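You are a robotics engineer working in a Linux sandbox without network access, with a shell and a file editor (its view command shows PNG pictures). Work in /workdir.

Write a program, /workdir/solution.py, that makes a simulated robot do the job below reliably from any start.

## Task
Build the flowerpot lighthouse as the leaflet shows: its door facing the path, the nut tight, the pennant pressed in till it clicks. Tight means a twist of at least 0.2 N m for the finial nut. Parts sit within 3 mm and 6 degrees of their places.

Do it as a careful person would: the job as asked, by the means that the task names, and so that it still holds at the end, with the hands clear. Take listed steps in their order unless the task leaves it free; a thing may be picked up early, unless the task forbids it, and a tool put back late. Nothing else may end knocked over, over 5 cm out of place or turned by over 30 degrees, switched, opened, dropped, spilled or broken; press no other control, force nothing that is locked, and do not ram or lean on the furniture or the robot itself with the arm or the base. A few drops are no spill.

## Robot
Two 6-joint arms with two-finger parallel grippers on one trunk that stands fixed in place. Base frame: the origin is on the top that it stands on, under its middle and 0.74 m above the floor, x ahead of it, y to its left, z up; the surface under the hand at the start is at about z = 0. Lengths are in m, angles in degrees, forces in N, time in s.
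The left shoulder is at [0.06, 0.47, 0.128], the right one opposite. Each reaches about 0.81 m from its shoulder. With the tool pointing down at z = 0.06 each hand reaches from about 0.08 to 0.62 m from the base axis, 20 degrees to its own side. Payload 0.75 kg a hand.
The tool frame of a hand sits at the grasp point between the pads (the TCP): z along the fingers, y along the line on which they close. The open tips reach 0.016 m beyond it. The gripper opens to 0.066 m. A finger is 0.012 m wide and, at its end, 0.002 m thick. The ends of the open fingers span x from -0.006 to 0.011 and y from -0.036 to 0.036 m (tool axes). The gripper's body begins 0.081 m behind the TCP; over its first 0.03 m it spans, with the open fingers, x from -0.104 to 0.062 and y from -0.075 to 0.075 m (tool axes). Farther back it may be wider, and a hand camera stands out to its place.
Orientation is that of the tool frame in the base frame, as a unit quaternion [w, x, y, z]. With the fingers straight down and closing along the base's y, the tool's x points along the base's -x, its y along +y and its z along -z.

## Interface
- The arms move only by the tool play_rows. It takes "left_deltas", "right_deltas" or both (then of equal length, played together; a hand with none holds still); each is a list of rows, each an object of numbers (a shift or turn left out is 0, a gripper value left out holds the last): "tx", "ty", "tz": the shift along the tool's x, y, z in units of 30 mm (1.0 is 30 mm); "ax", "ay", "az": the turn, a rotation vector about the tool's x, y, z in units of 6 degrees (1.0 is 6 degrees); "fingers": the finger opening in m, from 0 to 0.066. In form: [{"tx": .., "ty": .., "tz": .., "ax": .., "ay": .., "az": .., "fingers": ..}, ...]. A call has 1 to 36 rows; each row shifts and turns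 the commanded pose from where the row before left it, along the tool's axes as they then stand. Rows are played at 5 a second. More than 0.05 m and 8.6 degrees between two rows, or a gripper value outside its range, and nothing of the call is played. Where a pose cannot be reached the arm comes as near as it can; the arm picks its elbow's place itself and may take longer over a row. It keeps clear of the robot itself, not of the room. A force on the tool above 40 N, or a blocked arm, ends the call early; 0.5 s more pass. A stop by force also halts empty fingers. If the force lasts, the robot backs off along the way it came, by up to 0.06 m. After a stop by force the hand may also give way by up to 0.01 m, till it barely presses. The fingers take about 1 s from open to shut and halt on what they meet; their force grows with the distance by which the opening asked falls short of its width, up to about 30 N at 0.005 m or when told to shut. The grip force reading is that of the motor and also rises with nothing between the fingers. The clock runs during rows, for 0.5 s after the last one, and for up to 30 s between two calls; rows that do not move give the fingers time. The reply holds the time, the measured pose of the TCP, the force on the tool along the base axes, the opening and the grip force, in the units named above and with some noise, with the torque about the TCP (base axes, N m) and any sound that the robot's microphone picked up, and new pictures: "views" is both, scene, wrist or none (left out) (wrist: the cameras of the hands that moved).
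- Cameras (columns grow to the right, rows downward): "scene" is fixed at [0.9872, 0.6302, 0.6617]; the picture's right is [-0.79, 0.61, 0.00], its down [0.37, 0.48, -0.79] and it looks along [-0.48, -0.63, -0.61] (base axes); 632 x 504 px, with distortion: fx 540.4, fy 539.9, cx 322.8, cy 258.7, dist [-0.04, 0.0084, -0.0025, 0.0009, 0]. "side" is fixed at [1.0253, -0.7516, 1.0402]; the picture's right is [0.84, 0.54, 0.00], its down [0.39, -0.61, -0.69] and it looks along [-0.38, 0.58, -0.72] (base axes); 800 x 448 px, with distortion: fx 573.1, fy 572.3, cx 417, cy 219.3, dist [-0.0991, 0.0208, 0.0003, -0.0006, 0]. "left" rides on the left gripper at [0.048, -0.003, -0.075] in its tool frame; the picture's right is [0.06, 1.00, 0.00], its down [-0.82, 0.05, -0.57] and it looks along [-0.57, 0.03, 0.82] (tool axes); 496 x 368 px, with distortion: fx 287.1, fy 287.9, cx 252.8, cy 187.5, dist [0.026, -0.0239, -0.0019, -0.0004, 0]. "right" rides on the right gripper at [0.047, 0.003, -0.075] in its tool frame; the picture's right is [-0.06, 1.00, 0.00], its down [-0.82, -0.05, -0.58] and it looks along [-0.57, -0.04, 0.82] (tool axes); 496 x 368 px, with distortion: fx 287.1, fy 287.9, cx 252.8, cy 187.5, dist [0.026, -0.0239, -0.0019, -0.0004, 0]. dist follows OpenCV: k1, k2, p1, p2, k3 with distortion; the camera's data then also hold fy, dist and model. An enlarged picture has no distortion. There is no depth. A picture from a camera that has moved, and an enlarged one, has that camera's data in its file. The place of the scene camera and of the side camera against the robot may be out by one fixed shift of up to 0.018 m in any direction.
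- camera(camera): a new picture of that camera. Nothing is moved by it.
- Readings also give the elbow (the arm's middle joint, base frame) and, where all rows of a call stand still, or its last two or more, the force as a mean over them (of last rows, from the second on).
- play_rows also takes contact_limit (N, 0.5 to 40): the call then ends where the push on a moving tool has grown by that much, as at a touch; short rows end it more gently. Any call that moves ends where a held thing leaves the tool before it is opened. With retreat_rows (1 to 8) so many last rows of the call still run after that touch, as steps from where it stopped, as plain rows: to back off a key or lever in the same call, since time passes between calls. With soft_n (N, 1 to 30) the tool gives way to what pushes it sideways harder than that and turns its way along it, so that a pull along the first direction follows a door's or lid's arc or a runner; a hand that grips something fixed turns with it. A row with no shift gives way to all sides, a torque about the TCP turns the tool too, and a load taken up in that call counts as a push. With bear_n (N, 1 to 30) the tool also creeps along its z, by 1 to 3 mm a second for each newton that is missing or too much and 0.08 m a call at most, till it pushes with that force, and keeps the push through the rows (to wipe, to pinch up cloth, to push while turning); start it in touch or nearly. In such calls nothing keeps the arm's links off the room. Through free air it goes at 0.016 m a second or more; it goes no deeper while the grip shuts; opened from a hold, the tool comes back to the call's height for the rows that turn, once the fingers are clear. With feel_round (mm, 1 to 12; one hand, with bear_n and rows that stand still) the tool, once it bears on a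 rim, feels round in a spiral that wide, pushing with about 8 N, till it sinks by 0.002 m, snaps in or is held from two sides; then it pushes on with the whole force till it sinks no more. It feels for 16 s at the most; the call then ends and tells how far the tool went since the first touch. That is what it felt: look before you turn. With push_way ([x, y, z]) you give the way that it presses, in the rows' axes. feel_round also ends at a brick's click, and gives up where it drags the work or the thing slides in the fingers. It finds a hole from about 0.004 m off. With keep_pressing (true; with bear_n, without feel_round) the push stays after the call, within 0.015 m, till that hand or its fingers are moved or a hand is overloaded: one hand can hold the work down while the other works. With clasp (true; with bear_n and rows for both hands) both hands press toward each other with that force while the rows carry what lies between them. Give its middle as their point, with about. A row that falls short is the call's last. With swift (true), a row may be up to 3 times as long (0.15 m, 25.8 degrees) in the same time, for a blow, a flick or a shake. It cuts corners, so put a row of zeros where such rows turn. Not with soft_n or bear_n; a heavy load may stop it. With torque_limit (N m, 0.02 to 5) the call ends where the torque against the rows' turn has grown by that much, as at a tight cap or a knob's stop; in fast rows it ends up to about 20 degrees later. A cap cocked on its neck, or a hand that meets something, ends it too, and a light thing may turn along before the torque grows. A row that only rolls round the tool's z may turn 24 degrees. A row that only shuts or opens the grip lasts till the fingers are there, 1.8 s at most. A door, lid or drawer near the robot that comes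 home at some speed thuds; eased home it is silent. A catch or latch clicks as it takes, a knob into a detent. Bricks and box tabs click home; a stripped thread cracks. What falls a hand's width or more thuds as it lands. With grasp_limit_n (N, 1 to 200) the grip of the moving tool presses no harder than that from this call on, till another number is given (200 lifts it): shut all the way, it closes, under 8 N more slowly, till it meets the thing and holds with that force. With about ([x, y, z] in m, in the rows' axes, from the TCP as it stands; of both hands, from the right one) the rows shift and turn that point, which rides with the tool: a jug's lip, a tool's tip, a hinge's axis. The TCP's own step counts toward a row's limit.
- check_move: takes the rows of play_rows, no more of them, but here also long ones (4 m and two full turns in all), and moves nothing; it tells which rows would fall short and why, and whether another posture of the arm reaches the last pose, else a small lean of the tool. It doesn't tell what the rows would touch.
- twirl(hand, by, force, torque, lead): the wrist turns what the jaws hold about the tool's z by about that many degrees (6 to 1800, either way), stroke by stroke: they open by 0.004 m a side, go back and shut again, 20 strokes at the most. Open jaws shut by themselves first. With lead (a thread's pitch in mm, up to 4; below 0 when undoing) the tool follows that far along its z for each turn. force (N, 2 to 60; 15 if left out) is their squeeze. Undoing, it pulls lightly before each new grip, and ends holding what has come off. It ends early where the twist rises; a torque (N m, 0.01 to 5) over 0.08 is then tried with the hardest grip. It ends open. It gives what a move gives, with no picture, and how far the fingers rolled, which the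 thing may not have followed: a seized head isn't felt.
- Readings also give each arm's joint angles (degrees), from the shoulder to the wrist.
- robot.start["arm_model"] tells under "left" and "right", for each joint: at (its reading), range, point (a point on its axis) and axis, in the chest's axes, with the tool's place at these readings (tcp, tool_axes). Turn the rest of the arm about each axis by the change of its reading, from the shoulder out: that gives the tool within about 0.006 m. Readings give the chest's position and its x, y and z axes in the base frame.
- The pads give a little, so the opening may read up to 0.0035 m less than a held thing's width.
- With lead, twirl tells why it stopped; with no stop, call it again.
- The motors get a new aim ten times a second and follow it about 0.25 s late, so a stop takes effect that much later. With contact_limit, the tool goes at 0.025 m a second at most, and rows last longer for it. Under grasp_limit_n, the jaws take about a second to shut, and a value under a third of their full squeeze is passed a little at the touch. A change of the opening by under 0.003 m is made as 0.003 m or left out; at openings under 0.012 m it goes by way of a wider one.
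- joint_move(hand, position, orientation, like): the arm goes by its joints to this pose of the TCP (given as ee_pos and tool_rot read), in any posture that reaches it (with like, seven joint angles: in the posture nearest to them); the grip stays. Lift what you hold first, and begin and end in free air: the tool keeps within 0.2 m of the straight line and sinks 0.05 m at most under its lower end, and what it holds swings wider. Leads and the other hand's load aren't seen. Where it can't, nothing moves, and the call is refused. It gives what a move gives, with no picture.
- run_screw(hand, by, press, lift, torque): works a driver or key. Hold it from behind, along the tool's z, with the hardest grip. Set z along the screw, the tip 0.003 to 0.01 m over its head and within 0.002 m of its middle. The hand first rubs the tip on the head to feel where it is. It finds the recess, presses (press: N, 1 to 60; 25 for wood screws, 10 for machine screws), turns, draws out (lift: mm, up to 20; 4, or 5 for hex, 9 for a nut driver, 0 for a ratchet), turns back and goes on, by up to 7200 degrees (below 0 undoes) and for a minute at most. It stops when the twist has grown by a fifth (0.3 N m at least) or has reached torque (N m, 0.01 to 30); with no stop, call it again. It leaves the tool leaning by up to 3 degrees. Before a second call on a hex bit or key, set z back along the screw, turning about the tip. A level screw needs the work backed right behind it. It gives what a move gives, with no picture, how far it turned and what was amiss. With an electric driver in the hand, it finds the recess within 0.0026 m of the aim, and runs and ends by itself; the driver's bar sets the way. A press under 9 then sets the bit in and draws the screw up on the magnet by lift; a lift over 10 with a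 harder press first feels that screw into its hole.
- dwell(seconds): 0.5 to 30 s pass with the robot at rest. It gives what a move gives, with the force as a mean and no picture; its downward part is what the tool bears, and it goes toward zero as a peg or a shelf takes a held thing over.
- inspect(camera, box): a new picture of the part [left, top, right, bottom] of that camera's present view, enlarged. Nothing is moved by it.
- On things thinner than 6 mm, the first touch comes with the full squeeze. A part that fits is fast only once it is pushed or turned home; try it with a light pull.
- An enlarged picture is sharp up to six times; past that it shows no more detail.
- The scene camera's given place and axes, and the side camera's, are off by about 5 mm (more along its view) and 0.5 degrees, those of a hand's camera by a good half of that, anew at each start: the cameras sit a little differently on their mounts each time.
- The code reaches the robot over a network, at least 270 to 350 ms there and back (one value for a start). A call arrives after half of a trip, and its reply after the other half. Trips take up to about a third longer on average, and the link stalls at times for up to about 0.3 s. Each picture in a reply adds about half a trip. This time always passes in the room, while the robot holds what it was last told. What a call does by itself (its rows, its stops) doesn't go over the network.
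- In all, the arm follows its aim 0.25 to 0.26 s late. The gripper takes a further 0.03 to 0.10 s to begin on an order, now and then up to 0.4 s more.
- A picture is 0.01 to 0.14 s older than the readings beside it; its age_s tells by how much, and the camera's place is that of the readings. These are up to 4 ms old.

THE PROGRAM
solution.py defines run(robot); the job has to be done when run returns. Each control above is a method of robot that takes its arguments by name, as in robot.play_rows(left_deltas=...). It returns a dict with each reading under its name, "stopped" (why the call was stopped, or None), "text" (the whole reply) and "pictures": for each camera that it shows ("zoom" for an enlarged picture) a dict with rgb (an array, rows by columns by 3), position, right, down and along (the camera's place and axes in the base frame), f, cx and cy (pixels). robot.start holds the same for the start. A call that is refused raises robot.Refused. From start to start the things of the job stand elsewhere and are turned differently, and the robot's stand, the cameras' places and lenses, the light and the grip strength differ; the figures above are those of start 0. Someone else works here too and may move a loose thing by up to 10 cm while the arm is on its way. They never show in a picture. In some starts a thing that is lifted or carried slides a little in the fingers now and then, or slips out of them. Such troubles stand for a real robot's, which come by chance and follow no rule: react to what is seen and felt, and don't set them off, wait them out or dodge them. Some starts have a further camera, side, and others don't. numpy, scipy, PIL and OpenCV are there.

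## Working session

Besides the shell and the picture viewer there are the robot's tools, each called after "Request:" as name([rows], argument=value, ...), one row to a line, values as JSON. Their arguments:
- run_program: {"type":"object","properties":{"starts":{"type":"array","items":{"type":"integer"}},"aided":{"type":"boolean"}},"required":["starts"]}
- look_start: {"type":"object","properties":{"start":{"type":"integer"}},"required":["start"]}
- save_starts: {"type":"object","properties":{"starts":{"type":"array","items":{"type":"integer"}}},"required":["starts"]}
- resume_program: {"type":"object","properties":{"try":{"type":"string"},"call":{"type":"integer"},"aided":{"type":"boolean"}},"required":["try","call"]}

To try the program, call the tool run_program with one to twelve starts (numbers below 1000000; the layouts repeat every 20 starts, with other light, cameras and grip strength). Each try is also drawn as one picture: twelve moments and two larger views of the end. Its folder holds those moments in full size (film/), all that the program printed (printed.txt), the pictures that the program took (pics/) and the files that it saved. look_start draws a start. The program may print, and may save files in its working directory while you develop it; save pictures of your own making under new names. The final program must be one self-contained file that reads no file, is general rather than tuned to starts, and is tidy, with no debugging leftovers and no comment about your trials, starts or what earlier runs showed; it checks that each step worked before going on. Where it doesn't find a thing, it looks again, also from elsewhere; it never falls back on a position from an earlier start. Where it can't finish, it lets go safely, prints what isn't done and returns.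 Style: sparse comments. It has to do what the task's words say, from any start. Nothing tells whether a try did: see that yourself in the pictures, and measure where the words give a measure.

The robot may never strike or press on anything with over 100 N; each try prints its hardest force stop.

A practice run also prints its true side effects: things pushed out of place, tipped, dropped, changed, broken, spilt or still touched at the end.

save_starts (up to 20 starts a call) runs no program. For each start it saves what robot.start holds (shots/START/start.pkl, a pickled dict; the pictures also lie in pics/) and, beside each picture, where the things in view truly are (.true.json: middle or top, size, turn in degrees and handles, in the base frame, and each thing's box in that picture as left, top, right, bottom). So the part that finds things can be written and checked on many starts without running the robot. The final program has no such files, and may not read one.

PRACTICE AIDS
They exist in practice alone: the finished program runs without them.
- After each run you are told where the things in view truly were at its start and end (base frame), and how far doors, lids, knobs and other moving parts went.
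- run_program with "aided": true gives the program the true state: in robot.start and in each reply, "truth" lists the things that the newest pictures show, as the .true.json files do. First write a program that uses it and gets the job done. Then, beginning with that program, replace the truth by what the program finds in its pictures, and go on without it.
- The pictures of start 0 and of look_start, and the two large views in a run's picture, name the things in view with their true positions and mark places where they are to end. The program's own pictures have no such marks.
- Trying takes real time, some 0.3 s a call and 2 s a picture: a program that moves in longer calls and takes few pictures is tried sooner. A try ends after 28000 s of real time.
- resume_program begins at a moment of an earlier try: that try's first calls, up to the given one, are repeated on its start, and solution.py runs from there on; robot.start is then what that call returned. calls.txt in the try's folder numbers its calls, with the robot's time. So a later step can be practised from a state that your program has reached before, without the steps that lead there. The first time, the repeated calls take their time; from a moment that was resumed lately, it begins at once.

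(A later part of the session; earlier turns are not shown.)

```bash
cd /workdir && cat src/a_geom.py src/b_shapes.py
```

```text
"""Builds the flowerpot lighthouse with two leaning hands, guided by shape models fitted to the pictures."""
import collections
import contextlib
import functools
import itertools

import cv2
import numpy as np
from scipy.linalg import block_diag
from scipy.spatial import ConvexHull
from scipy.spatial.transform import Rotation

cv2.setNumThreads(1)
MM, DEG = 1e-3, np.pi / 180
UP = np.array([0.0, 0.0, 1.0])
RNG = np.random.default_rng(0)
norm, inv = np.linalg.norm, np.linalg.inv


class Trouble(Exception):
    """A step did not work out."""


# ---------------------------------------------------------------- poses

def plane_turn(angle, i, j):
    R = np.zeros(np.shape(angle) + (3, 3))
    R[..., i, i] = R[..., j, j] = np.cos(angle)
    R[..., j, i] = np.sin(angle)
    R[..., i, j], R[..., 3 - i - j, 3 - i - j] = -R[..., j, i], 1
    return R


def ry(angle):
    return plane_turn(angle, 2, 0)


def rz(angle):
    return plane_turn(angle, 0, 1)


def pose(R=np.eye(3), p=(0, 0, 0)):
    M = np.zeros(np.shape(R)[:-2] + (4, 4))
    M[..., :3, :3], M[..., :3, 3], M[..., 3, 3] = R, p, 1
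    return M


def rot(v):
    return cv2.Rodrigues(np.asarray(v, float))[0]


def rotvec(R):
    return Rotation.from_matrix(R).as_rotvec()


def unit(v):
    return v / (norm(v, axis=-1, keepdims=True) + 1e-12)


def wrap(a):
    return (a + np.pi) % (2 * np.pi) - np.pi


def carry(M, points):
    return points @ M[:3, :3].T + M[:3, 3]


def shifted(M, d):
    return pose(M[..., :3, :3], M[..., :3, 3] + d)


def nudged(M, d):
    """M shifted by d[:3] and turned about its own origin by d[3:], both in base axes."""
    return pose(rot(d[3:]) @ M[:3, :3], M[:3, 3] + d[:3])


def gap(A, B):
    """The nudge that takes A to B."""
    return np.r_[B[:3, 3] - A[:3, 3], rotvec(B[:3, :3] @ A[:3, :3].T)]


def turned_about(M, R, point):
    return pose(R @ M[:3, :3], point + R @ (M[:3, 3] - point))


def swing(a, b):
    """The shortest rotation that takes direction a to direction b."""
    axis = np.cross(a, b)
    if norm(axis) < 1e-9 and a @ b < 0:
        axis = np.cross(a, [0.6, 0.8, 0.01]) * 1e-6
    return rot(unit(axis) * np.arctan2(norm(axis), a @ b))


def tilt_of(M):
    return np.arccos(np.clip(M[2, 2], -1, 1))


def yaw_of(M):
    R = swing(M[:3, 2], UP) @ M[:3, :3]
    return np.arctan2(R[1, 0], R[0, 0])


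def grid(xs, ys, step, z=0):
    return np.array([(x, y, z) for x in np.arange(*xs, step) for y in np.arange(*ys, step)])


def spread(shift, turn):
    """Standard deviations of a nudge, from mm and degrees."""
    return np.r_[np.ones(3) * shift * MM, np.ones(3) * turn * DEG]


# ---------------------------------------------------------------- shapes

class Lathe:
    """A solid of revolution; rows of (radius, height, paint up to the next row) in mm run anticlockwise."""
    CELL, RIM = 0.25 * MM, 3 * MM

    def __init__(self, rows, at=(0, 0, 0)):
        self.rz = np.array([r[:2] for r in rows], float) * MM
        self.paint = [r[2] for r in rows]
        self.at = np.array(at, float) * MM
        self.step = np.roll(self.rz, -1, 0) - self.rz
        self.normal = unit(self.step[:, ::-1] * [1, -1])
        self.real = self.rz[:, 0] + np.roll(self.rz[:, 0], -1) > 0
        bend = np.sum(self.normal * np.roll(self.normal, 1, 0), 1)
        self.crease = (bend < np.cos(38 * DEG)) | (np.array(self.paint) != np.roll(self.paint, 1))
        self.low = np.array([0, self.rz[:, 1].min() - self.RIM])
        self.field = None
        r = self.rz[:, 0].max()
        self.box = self.at + [[-r, -r, self.rz[:, 1].min()], [r, r, self.rz[:, 1].max()]]

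    def distance(self, points):
        if self.field is None:
            size = np.ceil((self.rz.max(0) + self.RIM - self.low) / self.CELL).astype(int) + 1
            grid = self.low + np.stack(np.indices(size), -1) * self.CELL
            near, inside = np.full(size, 1.0), np.zeros(size, bool)
            for a, d in zip(self.rz[self.real], self.step[self.real]):
                t = np.clip((grid - a) @ d / (d @ d), 0, 1)
                near = np.minimum(near, norm(grid - a - t[..., None] * d, axis=-1))
                if d[1]:
                    t = (grid[..., 1] + 1e-7 - a[1]) / d[1]
                    inside ^= (t >= 0) & (t < 1) & (a[0] + t * d[0] > grid[..., 0])
            self.field = np.where(inside, -near, near).astype(np.float32)
        p = points - self.at
        i = np.hypot(p[..., 0], p[..., 1]) / self.CELL
        j = (p[..., 2] - self.low[1]) / self.CELL
        ic, jc = np.minimum(i, self.field.shape[0] - 1), np.clip(j, 0, self.field.shape[1] - 1)
        return self.field[(ic + 0.5).astype(int), (jc + 0.5).astype(int)] + np.hypot(i - ic, j - jc) * self.CELL

    def outline(self, eye, pitch):
        eye = eye - self.at
        reach, side = np.hypot(eye[0], eye[1]) + 1e-9, np.arctan2(eye[1], eye[0])
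        points, tangents = [], []
        for k, (r, z) in enumerate(self.rz):
            if r > 0:
                n = int(np.clip(2 * np.pi * r / pitch, 10, 120))
                a = (np.arange(n) + 0.37 * k) * 2 * np.pi / n
                f0, f1 = (m[0] * (reach * np.cos(a - side) - r) + m[1] * (eye[2] - z) > 0
                          for m in self.normal[[k - 1, k]])
                a = a[(f0 | f1) if self.crease[k] else (f0 != f1)]
                points.append(np.c_[r * np.cos(a), r * np.sin(a), 0 * a + z])
                tangents.append(np.c_[-np.sin(a), np.cos(a), 0 * a])
            (nr, nz), (dr, dz) = self.normal[k], self.step[k]
            if self.real[k] and nr > 0.05 and abs(c := (nr * r - nz * (eye[2] - z)) / (nr * reach)) < 1:
                n = int(np.hypot(dr, dz) / pitch + 0.6)
                t = (np.arange(n) + 0.5) / max(n, 1)
                for a in (side - np.arccos(c), side + np.arccos(c)):
                    points.append(np.c_[(r + t * dr) * np.cos(a), (r + t * dr) * np.sin(a), z + t * dz])
                    tangents.append(np.tile(unit(np.array([dr * np.cos(a), dr * np.sin(a), dz])), (n, 1)))
        return np.vstack(points) + self.at, np.vstack(tangents)

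    def skin(self, pitch):
        for k in np.flatnonzero(self.real):
            n = int(norm(self.step[k]) / pitch + 1)
            for r, z in self.rz[k] + np.outer((np.arange(n) + 0.5) / n, self.step[k]):
                m = int(2 * np.pi * r / pitch + 3)
                a = (np.arange(m) + z / pitch * 0.4) * 2 * np.pi / m
                out = np.c_[np.cos(a), np.sin(a), 0 * a]
                yield self.at + out * r + UP * z, out * self.normal[k, 0] + UP * self.normal[k, 1], self.paint[k]


class Block:
    """A convex solid, from its corners in mm."""

    def __init__(self, corners, paint):
        self.corners, self.paint = np.array(corners, float) * MM, paint
        hull = ConvexHull(self.corners)
        self.faces = [(self.corners[s], e[:3]) for s, e in zip(hull.simplices, hull.equations)]
        self.box = np.array([self.corners.min(0), self.corners.max(0)])
        sides = np.c_[np.vstack([-np.eye(3), np.eye(3)]), np.r_[self.box[0], -self.box[1]]]
        self.planes = np.unique(np.vstack([hull.equations, sides]).round(7), axis=0)
        edges = [(np.delete(s, k), hull.equations[[i, j], :3]) for i, s in enumerate(hull.simplices)
                 for k, j in enumerate(hull.neighbors[i]) if i < j]
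        self.edges = [(self.corners[ends], n) for ends, n in edges if n[0] @ n[1] < 0.999]

    def distance(self, points):
        return (points @ self.planes[:, :3].T + self.planes[:, 3]).max(-1)

    def outline(self, eye, pitch):
        points, tangents = [np.zeros((0, 3))], [np.zeros((0, 3))]
        for (a, b), normals in self.edges:
            front = normals @ (eye - a) > 0
            if front.sum() == 1 or front.all() and normals[0] @ normals[1] < 0.85:
                n = int(norm(b - a) / pitch + 0.4)
                points.append(a + np.outer((np.arange(n) + 0.5) / max(n, 1), b - a))
                tangents.append(np.tile(unit(b - a), (n, 1)))
        return np.vstack(points), np.vstack(tangents)

    def skin(self, pitch):
        for (a, b, c), normal in self.faces:
            n = int(norm(np.cross(b - a, c - a)) / 2 / pitch ** 2 + 1)
            u = (0.5 + np.outer(np.arange(n) + 1, [0.7549, 0.5698])) % 1
            u[u.sum(1) > 1] = 1 - u[u.sum(1) > 1]
            yield a + u @ [b - a, c - a], np.tile(normal, (n, 1)), self.paint


class Mark:
    """A painted line on a surface, from its points in mm."""

    def __init__(self, points, normal):
        self.points, self.normal = np.array(points, float) * MM, np.array(normal, float)

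    def outline(self, eye, pitch):
        steps = np.diff(self.points, axis=0)
        run = np.r_[0, np.cumsum(norm(steps, axis=1))]
        at = np.arange(pitch / 2, run[-1], pitch)
        if unit(eye - self.points[0]) @ self.normal < 0.25:
            at = at[:0]
        k = np.searchsorted(run, at) - 1
        return self.points[k] + unit(steps[k]) * (at - run[k])[:, None], unit(steps[k])


class Shape:
    def __init__(self, *solids, marks=(), clear=False):
        self.solids, self.marks, self.clear = solids, tuple(marks), clear
        boxes = np.array([s.box for s in solids])
        self.box = np.array([boxes[:, 0].min(0), boxes[:, 1].max(0)])
        self.middle, self.size = self.box.mean(0), norm(self.box[1] - self.box[0]) / 2
        self.skins = {}

    def distance(self, points):
        return np.min([s.distance(points) for s in self.solids], 0)

    def outline(self, eye, pitch):
        return [np.vstack(x) for x in zip(*(s.outline(eye, pitch) for s in self.solids + self.marks))]

    def skin(self, pitch):
        """Points, normals and paints all over the surface."""
        if pitch not in self.skins:
            rows = [row for s in self.solids for row in s.skin(pitch)]
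            points, normals = np.vstack([r[0] for r in rows]), np.vstack([r[1] for r in rows])
            paints = np.concatenate([[r[2]] * len(r[0]) for r in rows])
            bare = self.distance(points + normals * 0.5 * MM) > 0
            self.skins[pitch] = points[bare], normals[bare], paints[bare]
        return self.skins[pitch]

    def hides(self, points, eye, depth=0.3 * MM):
        hidden = np.zeros(len(points), bool)
        ray = unit(eye - points) + 1e-12
        for solid in () if self.clear else self.solids:
            ends = (solid.box[:, None] + np.array([depth, -depth])[:, None, None] - points) / ray
            near = np.maximum(ends.min(0).max(1), 0.5 * MM if depth > 0 else 2.5 * MM)
            far = np.minimum(ends.max(0).min(1), norm(eye - points, axis=1))
            k = np.flatnonzero((far > near) & ~hidden)
            if len(k):
                t = near[k, None] + (far - near)[k, None] * np.linspace(0.02, 1, 40) ** 1.2
                hidden[k] = (solid.distance(points[k, None] + t[..., None] * ray[k, None]) < -depth).any(1)
        return hidden


def brick(xs, ys, zs, paint="black"):
    return Block(list(itertools.product(xs, ys, zs)), paint)


def oval(x, y, z, a, b):
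    t = np.linspace(0, 2 * np.pi, 25)
    return Mark(np.c_[x + a * np.cos(t), y + b * np.sin(t), z + 0 * t], UP)


def turned(paint, *rows, at=(0, 0, 0)):
    return Lathe([(*row, paint)[:3] for row in rows], at)


def pot(height, rim, top, paint, rim_paint):
    band = top + 4 * (rim - 1.8 - top) / (height - 9.6)
    ledge = (rim - 2.35, 12) if paint == rim_paint else (rim - 1.8, 9.6)  # in one colour its inner edge is not seen
    return Shape(turned(rim_paint, (rim - 3, 0), (rim, 0), (rim, 9.6), (*ledge, paint), (band, height - 4, "clay"),
                        (top, height, "clay"), (4.6, height, "clay"), (4.6, height - 4, "shade"),
                        (top - 3, height - 4, "shade")))


DOOR_MIDLINE = np.array([(0, -38.6 + (z - 9.6) * 0.227, z) for z in range(15, 35, 3)]) * MM
FITTINGS = np.array([(0, 0, 22), (-69.5, -18.5, 22), (71, 1, 22), (71, -25, 22)]) * MM
PLATE_RIM = np.array([(x, y, z) for x in range(-100, 101, 10) for y in range(-72, 73, 9) for z in (4, 20)
                      if abs(x) == 100 or abs(y) == 72]) * MM
SHAPES = {
    "base": Shape(brick((-100, 100), (-72, 72), (0, 22), "green"),
                  turned("steel", (0, 22), (3.9, 22), (3.9, 229.2), (3.1, 230), (0, 230)),
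                  *[turned("cream", (0, 0), (3, 0), (3, 8.2), (2, 9.2), (0, 9.2), at=(71, y, 22)) for y in (1, -25)],
                  marks=[oval(-69.5, -18.5, 22, 5.4, 5.4), oval(-1, -46.4, 22, 10, 3.9),
                         oval(1.2, -55.7, 22, 10, 3.9), oval(-1, -65.1, 22, 10, 3.9)]),
    "large": pot(62, 40, 26.4, "white", "black"),
    "medium": pot(54, 35, 22.9, "red", "red"),
    "small": pot(46, 30, 19.3, "white", "white"),
    "spacer": Shape(turned("cream", (6.1, 0), (9.5, 0), (9.5, 38), (6.1, 38), (4.6, 36.5), (4.6, 1.5))),
    "saucer": Shape(turned("black", (4.6, 0), (29, 0), (29, 13.5), (25.1, 13.5), (25.1, 4.5), (4.6, 4.5))),
    "bead": Shape(turned("yellow", (6.1, 0), (9, 0), (11.4, 5), (11.4, 17), (9, 22), (6.1, 22), (4.6, 20.5),
                         (4.6, 1.5))),
    "tube": Shape(turned("brass", (16, 0), (19.2, 0), (19.2, 3, "glass"), (19.2, 29), (19.2, 32), (16, 32, "glass")),
                  clear=True),
    "roof": Shape(turned("red", (4.6, 0), (15, 0), (15, 3), (25, 3), (25, 11), (4.6, 17.2))),
    "tree": Shape(turned("pine", (0, 0, "cream"), (3.9, 0, "cream"), (3.9, 10, "brown"), (4.8, 10, "brown"),
                         (4.8, 17), (9.7, 17), (13, 20), (13, 30), (9.1, 38.7), (10.5, 39), (1, 62), (0, 62))),
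    "nut": Shape(turned("brass", (4.5, 0), (12.9, 0), (12.9, 11), (8, 11), (8, 26), (5.4, 26), (4.2, 24.8),
                        (4.2, 1))),
    "pennant": Shape(turned("brass", (0, 0), (2.9, 0), (3.9, 1), (3.9, 11), (6.5, 11), (6.5, 22), (2.7, 25),
                            (2.7, 48), (0, 48)),
                     Block([(x, y, z) for x, z in ((2.7, 31), (2.7, 47), (29, 39)) for y in (-0.6, 0.6)], "blue")),
    "hut": Shape(brick((-16, 16), (-24.5, 24.5), (0, 26), "birch"),
                 Block([(x, y, z) for x, z in ((-16, 26), (16, 26), (0, 39)) for y in (-24.7, 24.7)], "blue")),
    "board": Shape(brick((-120, 120), (-140, 140), (0, 8), "wood")),
    "leaflet": Shape(*[Block([(x, y, z) for x in (-half, half) for y, z in side], "white") for half, side in (
        (209, ((-95, 0), (-90, 0), (55, 265))), (209, ((-90, 0), (96, 0), (96, 1))),
        (150, ((-60, 0), (50, 0), (10, 150))))]),
    "rack": Shape(brick((-62, 62), (-12, 12), (0, 15), "brown"), marks=[oval(x, 0, 15, 5, 5) for x in (-45.5, 45.5)]),
}


def finger(side):
    blade = ((-1.4, 0, 16), (-1.4, 1, 16), (8.2, 0, 16), (8.2, 1, 16), (-26.7, 7.2, -56), (-26.7, 26.5, -56),
             (-20.7, 24.3, -39), (19, 6.4, -36.2), (19, 24.3, -36.2), (19, 7.2, -60), (19, 26.5, -60))
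    lobe = [(x, y, z) for x, z in ((19, -36), (27, -43), (30.5, -50), (27, -58), (10, -60)) for y in (7.2, 26.5)]
    foot = list(itertools.product((-18, 18), (7.2, 24.5), (-79, -60)))
    return Shape(*[Block(np.array(corners) * (1, side, 1), "black") for corners in (blade, lobe, foot)])


def prism(outline, half_width):
    return Block([(x, y, z) for x, z in outline for y in (-half_width, half_width)], "black")


FINGERS = {side: finger(side) for side in (-1, 1)}
PALM = Shape(brick((-18, 18), (-76, 76), (-103, -79)), brick((-31, 27), (-22, 22), (-140, -90)),
             prism(((-102, -102), (-112, -127), (-76, -146), (-64, -122)), 22),
             prism(((-76, -146), (-64, -118), (-31, -112), (-31, -142)), 18),
             prism(((40, -81), (50, -71), (64, -80), (55, -95), (27, -90)), 12),
             brick((-27, 27), (-30, 30), (-225, -140)))
LINKS = {1: Shape(brick((-22, 22), (-32, 32), (-25, 270)), brick((-22, 85), (-32, 32), (270, 325))),
         2: Shape(brick((-24, 24), (-32, 32), (0, 200))), 3: Shape(brick((-24, 24), (-30, 30), (0, 110)))}
```

```bash
cd /workdir && cat src/c_vision.py
```

```text
# ---------------------------------------------------------------- fitting shapes to pictures

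PAINTS = {  # log brightness, red against blue, green against both; then their spreads
    "table": (5.1, -0.24, 0.02, 0.28, 0.16, 0.04), "wood": (5.1, 0.39, 0.11, 0.26, 0.11, 0.045),
    "green": (4.7, 0.19, 0.65, 0.3, 0.11, 0.08), "pine": (4.05, 0, 0.68, 0.3, 0.18, 0.17),
    "clay": (5.05, 0.62, -0.15, 0.25, 0.14, 0.07), "white": (5.1, 0.07, 0.02, 0.35, 0.11, 0.04),
    "red": (4.45, 1.02, -1, 0.38, 0.24, 0.25), "cream": (5.05, 0.3, 0.12, 0.38, 0.17, 0.045),
    "black": (4.0, 0.06, 0, 0.5, 0.16, 0.05), "yellow": (4.55, 1.4, 0.8, 0.41, 0.5, 0.35),
    "birch": (4.8, 0.29, 0.01, 0.36, 0.18, 0.05), "blue": (4.65, -0.82, -0.14, 0.28, 0.25, 0.07),
    "brass": (4.75, 0.8, 0.35, 0.48, 0.36, 0.16), "brown": (4.65, 0.53, 0.01, 0.35, 0.14, 0.05),
}
LAYER = {paint: 8 + k for k, paint in enumerate(PAINTS)}


@functools.cache
def likeness():
    """For every colour, at six bits a channel, how likely each paint is."""
    r, g, b = np.log(np.indices((64, 64, 64), np.float32).reshape(3, -1) * 4 + 11.5)
    tone = np.c_[(r + g + b) / 3, r - b, 2 * g - r - b]
    odds = np.array([(1 + np.sum(((tone - p[:3]) / p[3:]) ** 2, 1) / 8) ** -5.5 / np.prod(p[3:]) ** 0.5
                     for p in np.float32(list(PAINTS.values()))])
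    return (255 * np.sqrt(odds / (odds.max(0) + 0.02))).astype(np.uint8)


class Frame:
    """The pose of a camera, of a hand or, with a shape, of a thing; it rides along with its parent."""

    def __init__(self, at, shape=None, name="", parent=None):
        self.shape, self.name, self.parent = shape, name, parent
        self.pose = at

    @property
    def pose(self):
        return self.parent.pose @ self.local if self.parent else self.local

    @pose.setter
    def pose(self, at):
        self.local = inv(self.parent.pose) @ at if self.parent else np.array(at)

    @property
    def middle(self):
        return carry(self.pose, self.shape.middle) if self.shape else self.pose[:3, 3]

    def ride(self, parent):
        at, self.parent = self.pose, parent
        self.pose = at

    def lineage(self):
        return [self] + (self.parent.lineage() if self.parent else [])

    def distance(self, points):
        at = self.pose
        return self.shape.distance((points - at[:3, 3]) @ at[:3, :3])


def covariance(sigma, axes=np.eye(3), lever=np.zeros(3)):
    """The covariance of a frame's nudge, from standard deviations along some axes at a point away from its origin."""
    T = np.block([[axes, np.cross(lever, axes.T).T], [np.zeros((3, 3)), axes]]) * sigma
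    return T @ T.T


def camera_pose(picture):
    axes = np.c_[picture["right"], picture["down"], picture["along"]]
    return pose(Rotation.from_matrix(axes).as_matrix(), picture["position"])


class View:
    """An undistorted picture, its camera's frame and the things that are known to stand in the way."""

    def __init__(self, picture, camera, screens=()):
        self.camera, self.screens = camera, list(screens)
        self.f = np.array([picture["f"], picture.get("fy", picture["f"])])
        self.c = np.array([picture["cx"], picture["cy"]])
        self.rgb = np.ascontiguousarray(picture["rgb"])
        if picture.get("dist") is not None:
            K = np.array([[self.f[0], 0, self.c[0]], [0, self.f[1], self.c[1]], [0, 0, 1]])
            self.rgb = cv2.undistort(self.rgb, K, np.array(picture["dist"], float))
        self.size = np.array(self.rgb.shape[1::-1])
        self.cache = {}

    def frozen(self):
        """This view, no longer tied to the arms."""
        self.screens = [Frame(screen.pose, screen.shape) for screen in self.screens]
        self.camera = Frame(self.camera.pose) if self.camera.parent else self.camera
        return self

    @property
    def eye(self):
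        return self.camera.pose[:3, 3]

    def local(self, points):
        return (points - self.eye) @ self.camera.pose[:3, :3]

    def project(self, points):
        p = self.local(points)
        return p[..., :2] / np.maximum(p[..., 2:], 1e-3) * self.f + self.c

    def ray(self, pixel):
        return unit(self.camera.pose[:3, :3] @ np.r_[(pixel - self.c) / self.f, 1])

    def on_level(self, pixel, z):
        ray = self.ray(pixel)
        return self.eye + ray * (z - self.eye[2]) / ray[2]

    def shows(self, points, margin=3):
        u = self.project(points)
        return ((u > margin) & (u < self.size - 1 - margin)).all(-1) & (self.local(points)[..., 2] > 0.02)

    def pixel(self, point):
        """The width of a pixel at that point."""
        return max(self.local(point)[2], 0.04) / self.f[0]

    def tone(self):
        """Log brightness and two colour differences, so that an edge counts alike in light and shade."""
        if "tone" not in self.cache:
            rgb = cv2.GaussianBlur(self.rgb.astype(np.float32), (0, 0), 0.8)
            rgb += 0.25 * rgb.mean() + 5
            mix = np.array([[0.3, 0.45, 0.25], [0.8, -0.8, 0], [0.35, 0.35, -0.7]], np.float32)
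            self.cache["tone"] = cv2.transform(np.log(rgb, out=rgb), mix)
        return self.cache["tone"]

    def layers(self, level):
        """Edge strength in eight directions and the likeness to each paint, shrunk by 2 ** level."""
        if level not in self.cache:
            if level == 0:
                maps = np.empty((8 + len(PAINTS), *self.size[::-1]), np.uint8)
                for top in range(0, self.size[1], 128):
                    band, skip = slice(max(top - 3, 0), top + 131), min(top, 3)
                    maps[:, top:top + 128] = self.band_layers(band)[:, skip:skip + 128]
            else:
                maps = np.array([cv2.pyrDown(cv2.dilate(m, np.ones((3, 3))) if k < 8 else m)
                                 for k, m in enumerate(self.layers(level - 1))])
            self.cache[level] = maps
        return self.cache[level]

    def band_layers(self, band):
        gx, gy = (cv2.Sobel(self.tone()[band], cv2.CV_32F, *d, scale=1 / 8) for d in ((1, 0), (0, 1)))
        xx, xy, yy = (cv2.transform(a * b, np.ones((1, 3))) for a, b in ((gx, gx), (gx, gy), (gy, gy)))
        power = xx + yy + 1e-9
        strength = 255 * power / (power + self.faint() ** 2)
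        c2, s2 = (xx - yy) / power, 2 * xy / power
        edges = [(strength * np.maximum(c2 * float(np.cos(a)) + s2 * float(np.sin(a)), 0)).astype(np.uint8)
                 for a in np.arange(8) * np.pi / 4]
        colour = (cv2.GaussianBlur(self.rgb[band], (0, 0), 0.8) >> 2) @ np.array([4096, 64, 1], np.int32)
        return np.array(edges + [table[colour] for table in likeness()])

    def read(self, level, layer, x, y):
        maps = self.layers(level)
        x, y = ((u / 2 ** level + 0.5).astype(np.int32).clip(0, n - 1) for u, n in zip((x, y), maps.shape[:0:-1]))
        return maps[layer, y, x] / np.float32(255)

    def nearby(self, level, layer, points, radius):
        """The most that a layer shows round each point."""
        width = 2 * int(radius / self.pixel(points.mean(0)) / 2 ** level + 0.5) + 1
        most = cv2.dilate(self.layers(level)[layer], np.ones((width, width)))
        x, y = (self.project(points) / 2 ** level + 0.5).astype(int).clip(0, np.array(most.shape[::-1]) - 1).T
        return most[y, x] / 255

    def faint(self):
        """The step in tone per pixel that just stands out from the grain."""
        if "faint" not in self.cache:
            grain = np.median(norm(np.diff(self.tone()[::4], axis=1), axis=2))
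            self.cache["faint"] = float(0.012 + 2.5 * grain)
        return self.cache["faint"]

    def unhidden(self, points, things, own=None):
        keep = self.shows(points)
        for thing in list(things) + self.screens:
            k = np.flatnonzero(keep)
            ray, to = unit(points[k] - self.eye), thing.middle - self.eye
            k = k[to @ to - (ray @ to) ** 2 < thing.shape.size ** 2]
            if len(k):
                back = inv(thing.pose)
                depth = 0.3 * MM if thing is own else -0.2 * MM
                keep[k] = ~thing.shape.hides(carry(back, points[k]), carry(back, self.eye), depth)
        return keep

    def outline(self, thing, others=(), count=260):
        """Points on the visible edges of a thing, and the edges' normals in the picture."""
        if not self.shows(thing.middle, -thing.shape.size / self.pixel(thing.middle)):
            return np.zeros((0, 3)), np.zeros((0, 2))
        pitch = max(3 * self.pixel(thing.middle), thing.shape.size * 16 / count)
        points, tangents = thing.shape.outline(carry(inv(thing.pose), self.eye), pitch)
        points, tangents = carry(thing.pose, points), tangents @ thing.pose[:3, :3].T
        keep = self.unhidden(points, [thing] + [o for o in others if o is not thing], thing)
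        keep &= np.abs(np.sum(tangents * unit(points - self.eye), 1)) < 0.97
        points, tangents = points[keep], tangents[keep]
        along = unit(self.project(points + tangents * 1e-4) - self.project(points))
        return points, along[:, ::-1] * [1, -1]

    def painted(self, thing, others=(), count=60):
        """Points on the visible faces of a thing, and the layers of their paints."""
        points, normals, paints = thing.shape.skin(thing.shape.size / 8)
        points, normals = carry(thing.pose, points), normals @ thing.pose[:3, :3].T
        facing = np.sum(normals * unit(self.eye - points), 1) * np.isin(paints, list(PAINTS))
        k = np.flatnonzero(facing > np.arange(len(points)) * 0.618 % 1 * max(facing.clip(0).sum() / count, 1))
        k = k[self.unhidden(points[k], [thing] + [o for o in others if o is not thing], thing)]
        return points[k], np.array([LAYER[paint] for paint in paints[k]], int)

    def cues(self, thing, others=(), count=120):
        """Points of a thing, and the layers that should be bright where they fall."""
        (edges, normals), (faces, paints) = self.outline(thing, others, count), self.painted(thing, others, count / 3)
        ways = np.round(np.arctan2(normals[:, 1], normals[:, 0]) * 8 / np.pi).astype(int) % 8
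        return np.vstack([edges, faces]), np.r_[ways, paints]

    def find_edges(self, points, normals, reach):
        """For each point the offset in pixels of the likeliest edge along its normal, and how clear that is."""
        steps = np.arange(-np.ceil(reach) - 2, np.ceil(reach) + 3)
        line = self.project(points)[:, None] + normals[:, None] * steps[:, None]
        across = normals[:, None, ::-1] * [1.3, -1.3]
        tone = sum(cv2.remap(self.tone(), (line + k * across).astype(np.float32), None, cv2.INTER_LINEAR,
                             borderMode=cv2.BORDER_REPLICATE) for k in (-1, 0, 1)) / 3
        slope = norm(tone[:, 2:] - tone[:, :-2], axis=2) / 2
        before, mid, after, steps = slope[:, :-2], slope[:, 1:-1], slope[:, 2:], steps[2:-2]
        clear = mid ** 2 / (mid ** 2 + self.faint() ** 2) * ((mid >= before) & (mid > after))
        best = np.arange(len(points)), np.argmax(clear * mid ** 0.25 * np.exp(-(steps / reach) ** 2), 1)
        fine = (after - before)[best] / (2 * (2 * mid - before - after)[best].clip(1e-6))
        return steps[best[1]] + fine.clip(-0.5, 0.5), clear[best]

    def pull(self, points, normals):
        """How fast each point moves along its normal in the picture as it moves in space."""
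        p = self.local(points)
        n = normals * self.f / p[:, 2:]
        return np.c_[n, -np.sum(n * p[:, :2], 1) / p[:, 2]] @ self.camera.pose[:3, :3].T


def sway(frame, thing, view):
    """1 where moving the frame moves the thing in the view, -1 where it moves the camera, else 0."""
    return (frame in thing.lineage()) - (frame in view.camera.lineage())


def fit(things, views, free, others=(), reaches=(6, 4, 3, 2), means=None):
    """Moves the free frames (frame: spread or covariance of its prior) till the things lie on the views' edges."""
    slot = {frame: slice(6 * k, 6 * k + 6) for k, frame in enumerate(free)}
    means = {frame: frame.local for frame in free} | (means or {})
    prior = block_diag(*[inv(s if s.ndim == 2 else covariance(s)) for s in free.values()])
    for reach in reaches:
        rows, offsets, weights = [np.zeros((0, len(prior)))], [[]], [[]]
        for view, thing in itertools.product(views, things):
            signs = {f: sway(f, thing, view) for f in free}
            if not any(signs.values()):
                continue
            points, normals = view.outline(thing, [*things, *others])
            if len(points) < 6:
                continue
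            offset, clear = view.find_edges(points, normals, reach)
            pull, row = view.pull(points, normals), np.zeros((len(points), len(prior)))
            if norm(ray := thing.middle - view.eye) > max(10 * thing.shape.size, 0.5):
                pull -= np.outer(pull @ unit(ray), unit(ray))  # the size of a far thing says little of its distance
            for frame, sign in signs.items():
                if sign:
                    row[:, slot[frame]] = sign * np.c_[pull, np.cross(points - frame.pose[:3, 3], pull)]
            noise = 0.5 + (0.15 * MM / view.pixel(thing.middle)) ** 2
            rows.append(row)
            offsets.append(offset)
            weights.append(clear / noise / (1 + len(points) / 60))
        J, offset, weight = np.vstack(rows), np.concatenate(offsets), np.concatenate(weights)
        home = np.concatenate([gap(f.pose, f.parent.pose @ means[f] if f.parent else means[f]) for f in free])
        step = np.zeros(len(prior))
        for scale in reach * np.array([1, 0.6, 0.4, 0.3]) + 0.3:
            w = weight / (1 + ((offset - J @ step) / scale) ** 2) ** 2
            H = J.T @ (J * w[:, None]) + prior
            step = np.linalg.solve(H, J.T @ (w * offset) + prior @ home)
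        for frame in sorted(free, key=lambda f: -len(f.lineage())):
            frame.pose = nudged(frame.pose, step[slot[frame]])
    doubt = inv(H)
    return {frame: doubt[s, s] for frame, s in slot.items()}


def match(things, views, others=()):
    """The share of some things' visible edges that the views bear out, and how many points of them were in view."""
    hits = [np.zeros(0)]
    for thing, view in itertools.product(things, views):
        points, normals = view.outline(thing, others)
        if len(points):
            offset, clear = view.find_edges(points, normals, 3)
            hits.append(clear * np.exp(-(offset / (1.2 + 0.25 * MM / view.pixel(thing.middle))) ** 2))
    hits = np.concatenate(hits)
    return hits.sum() / (len(hits) + 10), len(hits)


def borne_out(things, views, others=()):
    """Like the match, but what is hidden gets the benefit of the doubt."""
    share, count = match(things, views, others)
    return share + 5 / (count + 10)


def support(thing, views, others=()):
    """Grows with every edge of a thing that is borne out, and shrinks with every one that is not."""
    share, count = match([thing], views, others)
    return (share - 0.35) * count


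def tint(thing, views, others=()):
    """How well the colours of a thing's visible faces are borne out."""
    if thing.shape.clear:
        return 0.7
    seen = [np.array([0.5])]
    for view in views:
        points, layers = view.painted(thing, others)
        seen.append(view.read(0, layers, *view.project(points).T))
    return np.concatenate(seen).mean()


def find_door(pot, views, others):
    """Turns the large pot's pose to where its blue door is seen, or else can hide; tells whether it was seen."""
    ring = (rz(np.arange(360) * DEG) @ DOOR_MIDLINE.T).transpose(0, 2, 1).reshape(-1, 3)
    points, normals = carry(pot.pose, ring), unit(unit(ring * [1, 1, 0]) + 0.23 * UP) @ pot.pose[:3, :3].T
    votes, weight = np.zeros(len(ring)), np.full(len(ring), 0.1)
    for view in views:
        w = (np.sum(normals * unit(view.eye - points), 1) - 0.25).clip(0) * MM / view.pixel(pot.middle)
        w *= view.unhidden(points, [t for t in others if t is not pot])
        x, y = view.project(points).round().clip(0, view.size - 1).astype(int).T
        red, _, blue = np.log(view.rgb[y, x] + 10.0).T
        votes, weight = votes + w * np.clip((blue - red - 0.35) / 0.25, -1, 1), weight + w
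    profile = votes.reshape(360, -1).sum(1) / weight.reshape(360, -1).sum(1)
    apart = np.abs(wrap(np.subtract.outer(*[np.arange(360) * DEG] * 2)))
    score = np.clip((16.5 * DEG - apart) / (2 * DEG), 0, 1) @ profile / 31
    seen = score.max() > 0.35
    turn = np.argmax(score if seen else score + 0.1 * np.cos(apart) @ profile / 100 - 0.1 * apart[0]) * DEG
    say("   door", round(score.max(), 2), round(wrap(turn) / DEG))  # DEV
    pot.pose = pot.pose @ pose(rz(turn))
    return seen


def find_flag(pennant, views, others):
    """Turns the pennant's pose to where most of its flag's edges are seen."""
    rest = [thing for thing in others if thing is not pennant]
    pennant.pose = max(pennant.pose @ pose(rz(np.arange(-180, 180, 4) * DEG)),
                       key=lambda at: support(Frame(at, pennant.shape), views, rest))
    fit([pennant], views, {pennant: spread(0.2, 0.2) * [1, 1, 1, 1, 1, 20]}, others, (3, 2))
    say("   flag", yaw_of(pennant.local) / DEG)  # DEV


def hunt(frame, things, views, sigma, others=(), tries=600):
    """A coarse random search for the pose of one frame, a thing's or a camera's."""
    centre, sets = frame.middle, []
    for view in views:
        moving = [t for t in things if sway(frame, t, view)]
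        found = [view.cues(t, [*things, *others]) for t in moving]
        if sum(len(p) for p, _ in found) > 5:
            points, layers = (np.concatenate(x) for x in zip(*found))
            k = RNG.permutation(len(points))[:300]
            pull = [view.pull(points[k], np.tile(axis, (len(k), 1))) for axis in np.eye(2)]
            J = np.array([np.c_[g, np.cross(points[k] - centre, g)] for g in pull]) * sway(frame, moving[0], view)
            sets.append((view, view.project(points[k]).T, (J * sigma).astype(np.float32), layers[k]))
    if not sets:
        return
    cloud = RNG.normal(size=(3 * tries, 6)).astype(np.float32)
    cloud[0], width = 0, 0.4
    while True:
        score, blur = -0.004 * np.sum(cloud ** 2, 1), 0
        for view, u, J, layers in sets:
            jitter = width * np.sqrt(np.mean(J ** 2) * 6)
            level, blur = int(np.clip(np.log2(jitter / 1.2), 0, 4)), max(blur, jitter)
            seen = view.read(level, layers, u[0] + cloud @ J[0].T, u[1] + cloud @ J[1].T)
            score += seen.sum(1) / sum(len(s[3]) for s in sets)
        best = cloud[np.argsort(-score)[:tries // 25]]
        if blur < 1.2:
            break
        width *= 0.6
        cloud = np.vstack([best, best[RNG.integers(len(best), size=tries)]
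                           + (RNG.normal(size=(tries, 6)) * width).astype(np.float32)])
    step = best[0] * sigma
    frame.pose = shifted(turned_about(frame.pose, rot(step[3:]), centre), step[:3])


def locate(frame, things, views, sigma, others=(), rounds=2, enough=0.75):
    """Searches for one frame's pose and fits it; keeps the best of some rounds and tells how well that matches."""
    start, best = frame.local, (-1, frame.local)
    for k in range(rounds + 1):
        frame.local = start
        if k:
            hunt(frame, things, views, sigma, others)
        fit(things, views, {frame: sigma * 1.5}, others, means={frame: start})
        scores, counts = np.array([match([t], [v for v in views if sway(frame, t, v)], [*things, *others])
                                   for t in things]).T
        best = max(best, (scores @ counts / (counts.sum() + 1e-9), frame.local), key=lambda b: b[0])
        if best[0] > enough:
            break
    frame.local = best[1]
    return best[0]


# ---------------------------------------------------------------- searching the table

UPS = {  # the directions in a thing that can point up when it is at rest
    "hut": [UP, (1, 0, 0), (0, 1, 0), (-13, 0, -16), (1, 0, 3), (0, 1, 3)],
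    "pennant": [UP] + [(-0.2, y, z) for y in (-1, 1) for z in (-0.3, 0, 0.3)],
} | dict.fromkeys(FIXTURES := ("base", "board", "leaflet", "rack"), [UP])
TWO_ENDED, DISCS = ("spacer", "bead", "tube"), ("saucer", "roof")
FLAT = np.array([1, 1, 0.02, 0.01, 0.01, 1])
SURE = 0.56


def resting(name):
    tilts = np.array((0, 20, 90) if name in TWO_ENDED else (0, 20, 75, 105, 180)) * DEG
    for up in UPS.get(name, ry(tilts) @ UP):
        up = unit(np.array(up, float))
        count = 24 if name in UPS else 1 if abs(up[2]) > 0.99 else 8 if up[2] > 0.5 else 16
        yield from rz(np.arange(count) * 2 * np.pi / count) @ swing(up, UP)


def lowest(shape, R):
    """Where a shape's origin is when it rests, so turned, on a floor with its middle over the origin."""
    return -R @ shape.middle * [1, 1, 0] - UP * (shape.skin(shape.size / 8)[0] @ R[2]).min()


def find_top(disc, views, others):
    """Tells by its inner edges which way up a disc lies, since its outline is much the same either way."""
    rest, both = [t for t in others if t is not disc], [Frame(at, disc.shape) for at in (disc.pose, flipped(disc))]
    for way in both:
        locate(way, [way], views, spread(2, 2), rest)
    say("   top", disc.name, [(round(tilt_of(t.pose) / DEG), round(support(t, views, rest))) for t in both])  # DEV
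    if support(both[1], views, rest) > 1.05 * support(both[0], views, rest) > 0:
        disc.pose = both[1].pose


def flipped(thing):
    return thing.pose @ turned_about(np.eye(4), ry(np.pi), thing.shape.middle)


def floor_under(points, things):
    z = np.zeros(len(points))
    for thing in things:
        if thing.name in ("board", "rack", "base"):
            low, high = thing.shape.solids[0].box
            local = carry(inv(thing.pose), points)[:, :2]
            z[((local > low[:2]) & (local < high[:2])).all(1)] = thing.pose[2, 3] + high[2]
    return z


def lay_flat(thing, others):
    """Sets a thing that seems to stand upright squarely on its floor; tells whether it did."""
    floor = floor_under(thing.middle[None], [t for t in others if t is not thing and thing.name != "board"])[0]
    if upright := tilt_of(thing.pose) < 5 * DEG and abs(thing.pose[2, 3] - floor) < 7 * MM:
        thing.pose = pose(rz(yaw_of(thing.pose)), (*thing.pose[:2, 3], floor))
    return upright


def quality(thing, views, others=()):
    edges, count = match([thing] + [t for t in others if t.parent is thing], views, others)
    return edges ** 0.6 * tint(thing, views, others) ** 0.4 * count / (count + 8)


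def search(name, views, area, others=()):
    """The likeliest poses of a thing that rests somewhere in an area, as (quality, frame), the best first."""
    shape = SHAPES[name]
    step, skin = max(shape.size / 10, 2.5 * MM), shape.skin(shape.size / 8)
    levels = [int(np.clip(np.log2(step / view.pixel(np.array([0.5, 0, 0]))) + 0.3, 0, 5)) for view in views]
    spots = grid(*area, step)
    spots[:, 2] = floor_under(spots, others)
    middles = spots + UP * min(np.ptp(shape.box, axis=0).min() / 2, 0.02)
    misleads = len(views) == 1 and shape.size < 0.035  # from one side, a pattern can pass for a small part
    solid = [t for t in others if t.name not in ("board", "rack") and (t.name != "clutter" or misleads)]
    seen = np.array([view.unhidden(middles, solid) for view in views])
    keep = seen.any(0) & ((spots[:, 2] == 0) | (name not in ("base", "board", "leaflet")))
    if not shape.clear:
        paints = [LAYER[p] for p in PAINTS if np.mean(skin[2] == p) > 0.14]
        near = [[view.nearby(level, paint, middles, radius) for paint in paints]
                for radius in (shape.size / 4, shape.size) for view, level in zip(views, levels)]
        inner, outer = np.reshape(near, (2, len(views), len(paints), -1)) > 0.55
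        keep &= (inner.any(1) | ~seen).all(0) & (outer & seen[:, None]).any(0).all(0)
    for thing in solid:
        keep &= thing.distance(middles) > 3 * MM
    cells, hits = (spots[:, :2] // 0.12) @ [100, 1], []
    for cell, R in itertools.product(np.unique(cells[keep]), list(resting(name))):
        k = np.flatnonzero(keep & (cells == cell))
        offset = lowest(shape, R)
        sample, score = Frame(pose(R, spots[k].mean(0) + offset), shape), 0
        for view, level, visible in zip(views, levels, seen):
            points, layers = view.cues(sample, (), 70)
            u = view.project(spots[k] + offset + R @ shape.middle)
            du = view.project(points) - view.project(sample.middle)
            share = view.read(level, layers, u[:, :1] + du[:, 0], u[:, 1:] + du[:, 1]).sum(1) / (len(du) + 3)
            score = score + np.where(visible[k], share, 0.45)
        hits.append((score.max(), pose(R, spots[k[score.argmax()]] + offset)))
    sigma, found, begun = spread(step / MM * 0.7, 8) * (FLAT if name in FIXTURES else 1), [], []
    for _, at in sorted(hits, key=lambda h: -h[0]):
        thing = Frame(at, shape, name)
        if sum(norm(thing.middle - middle) < shape.size * 0.7 for middle in begun) < 4:
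            begun.append(thing.middle)
            hunt(thing, [thing], views, sigma, others, 300)
            fit([thing], views, {thing: sigma}, others)
            if name in TWO_ENDED and thing.pose[2, 2] < 0:
                thing.pose = flipped(thing)
            found.append((quality(thing, views, others), thing))
            if len(found) >= (8 if max(f[0] for f in found) > SURE + 0.06 else 20):
                break
    return sorted(found, key=lambda f: -f[0])
```

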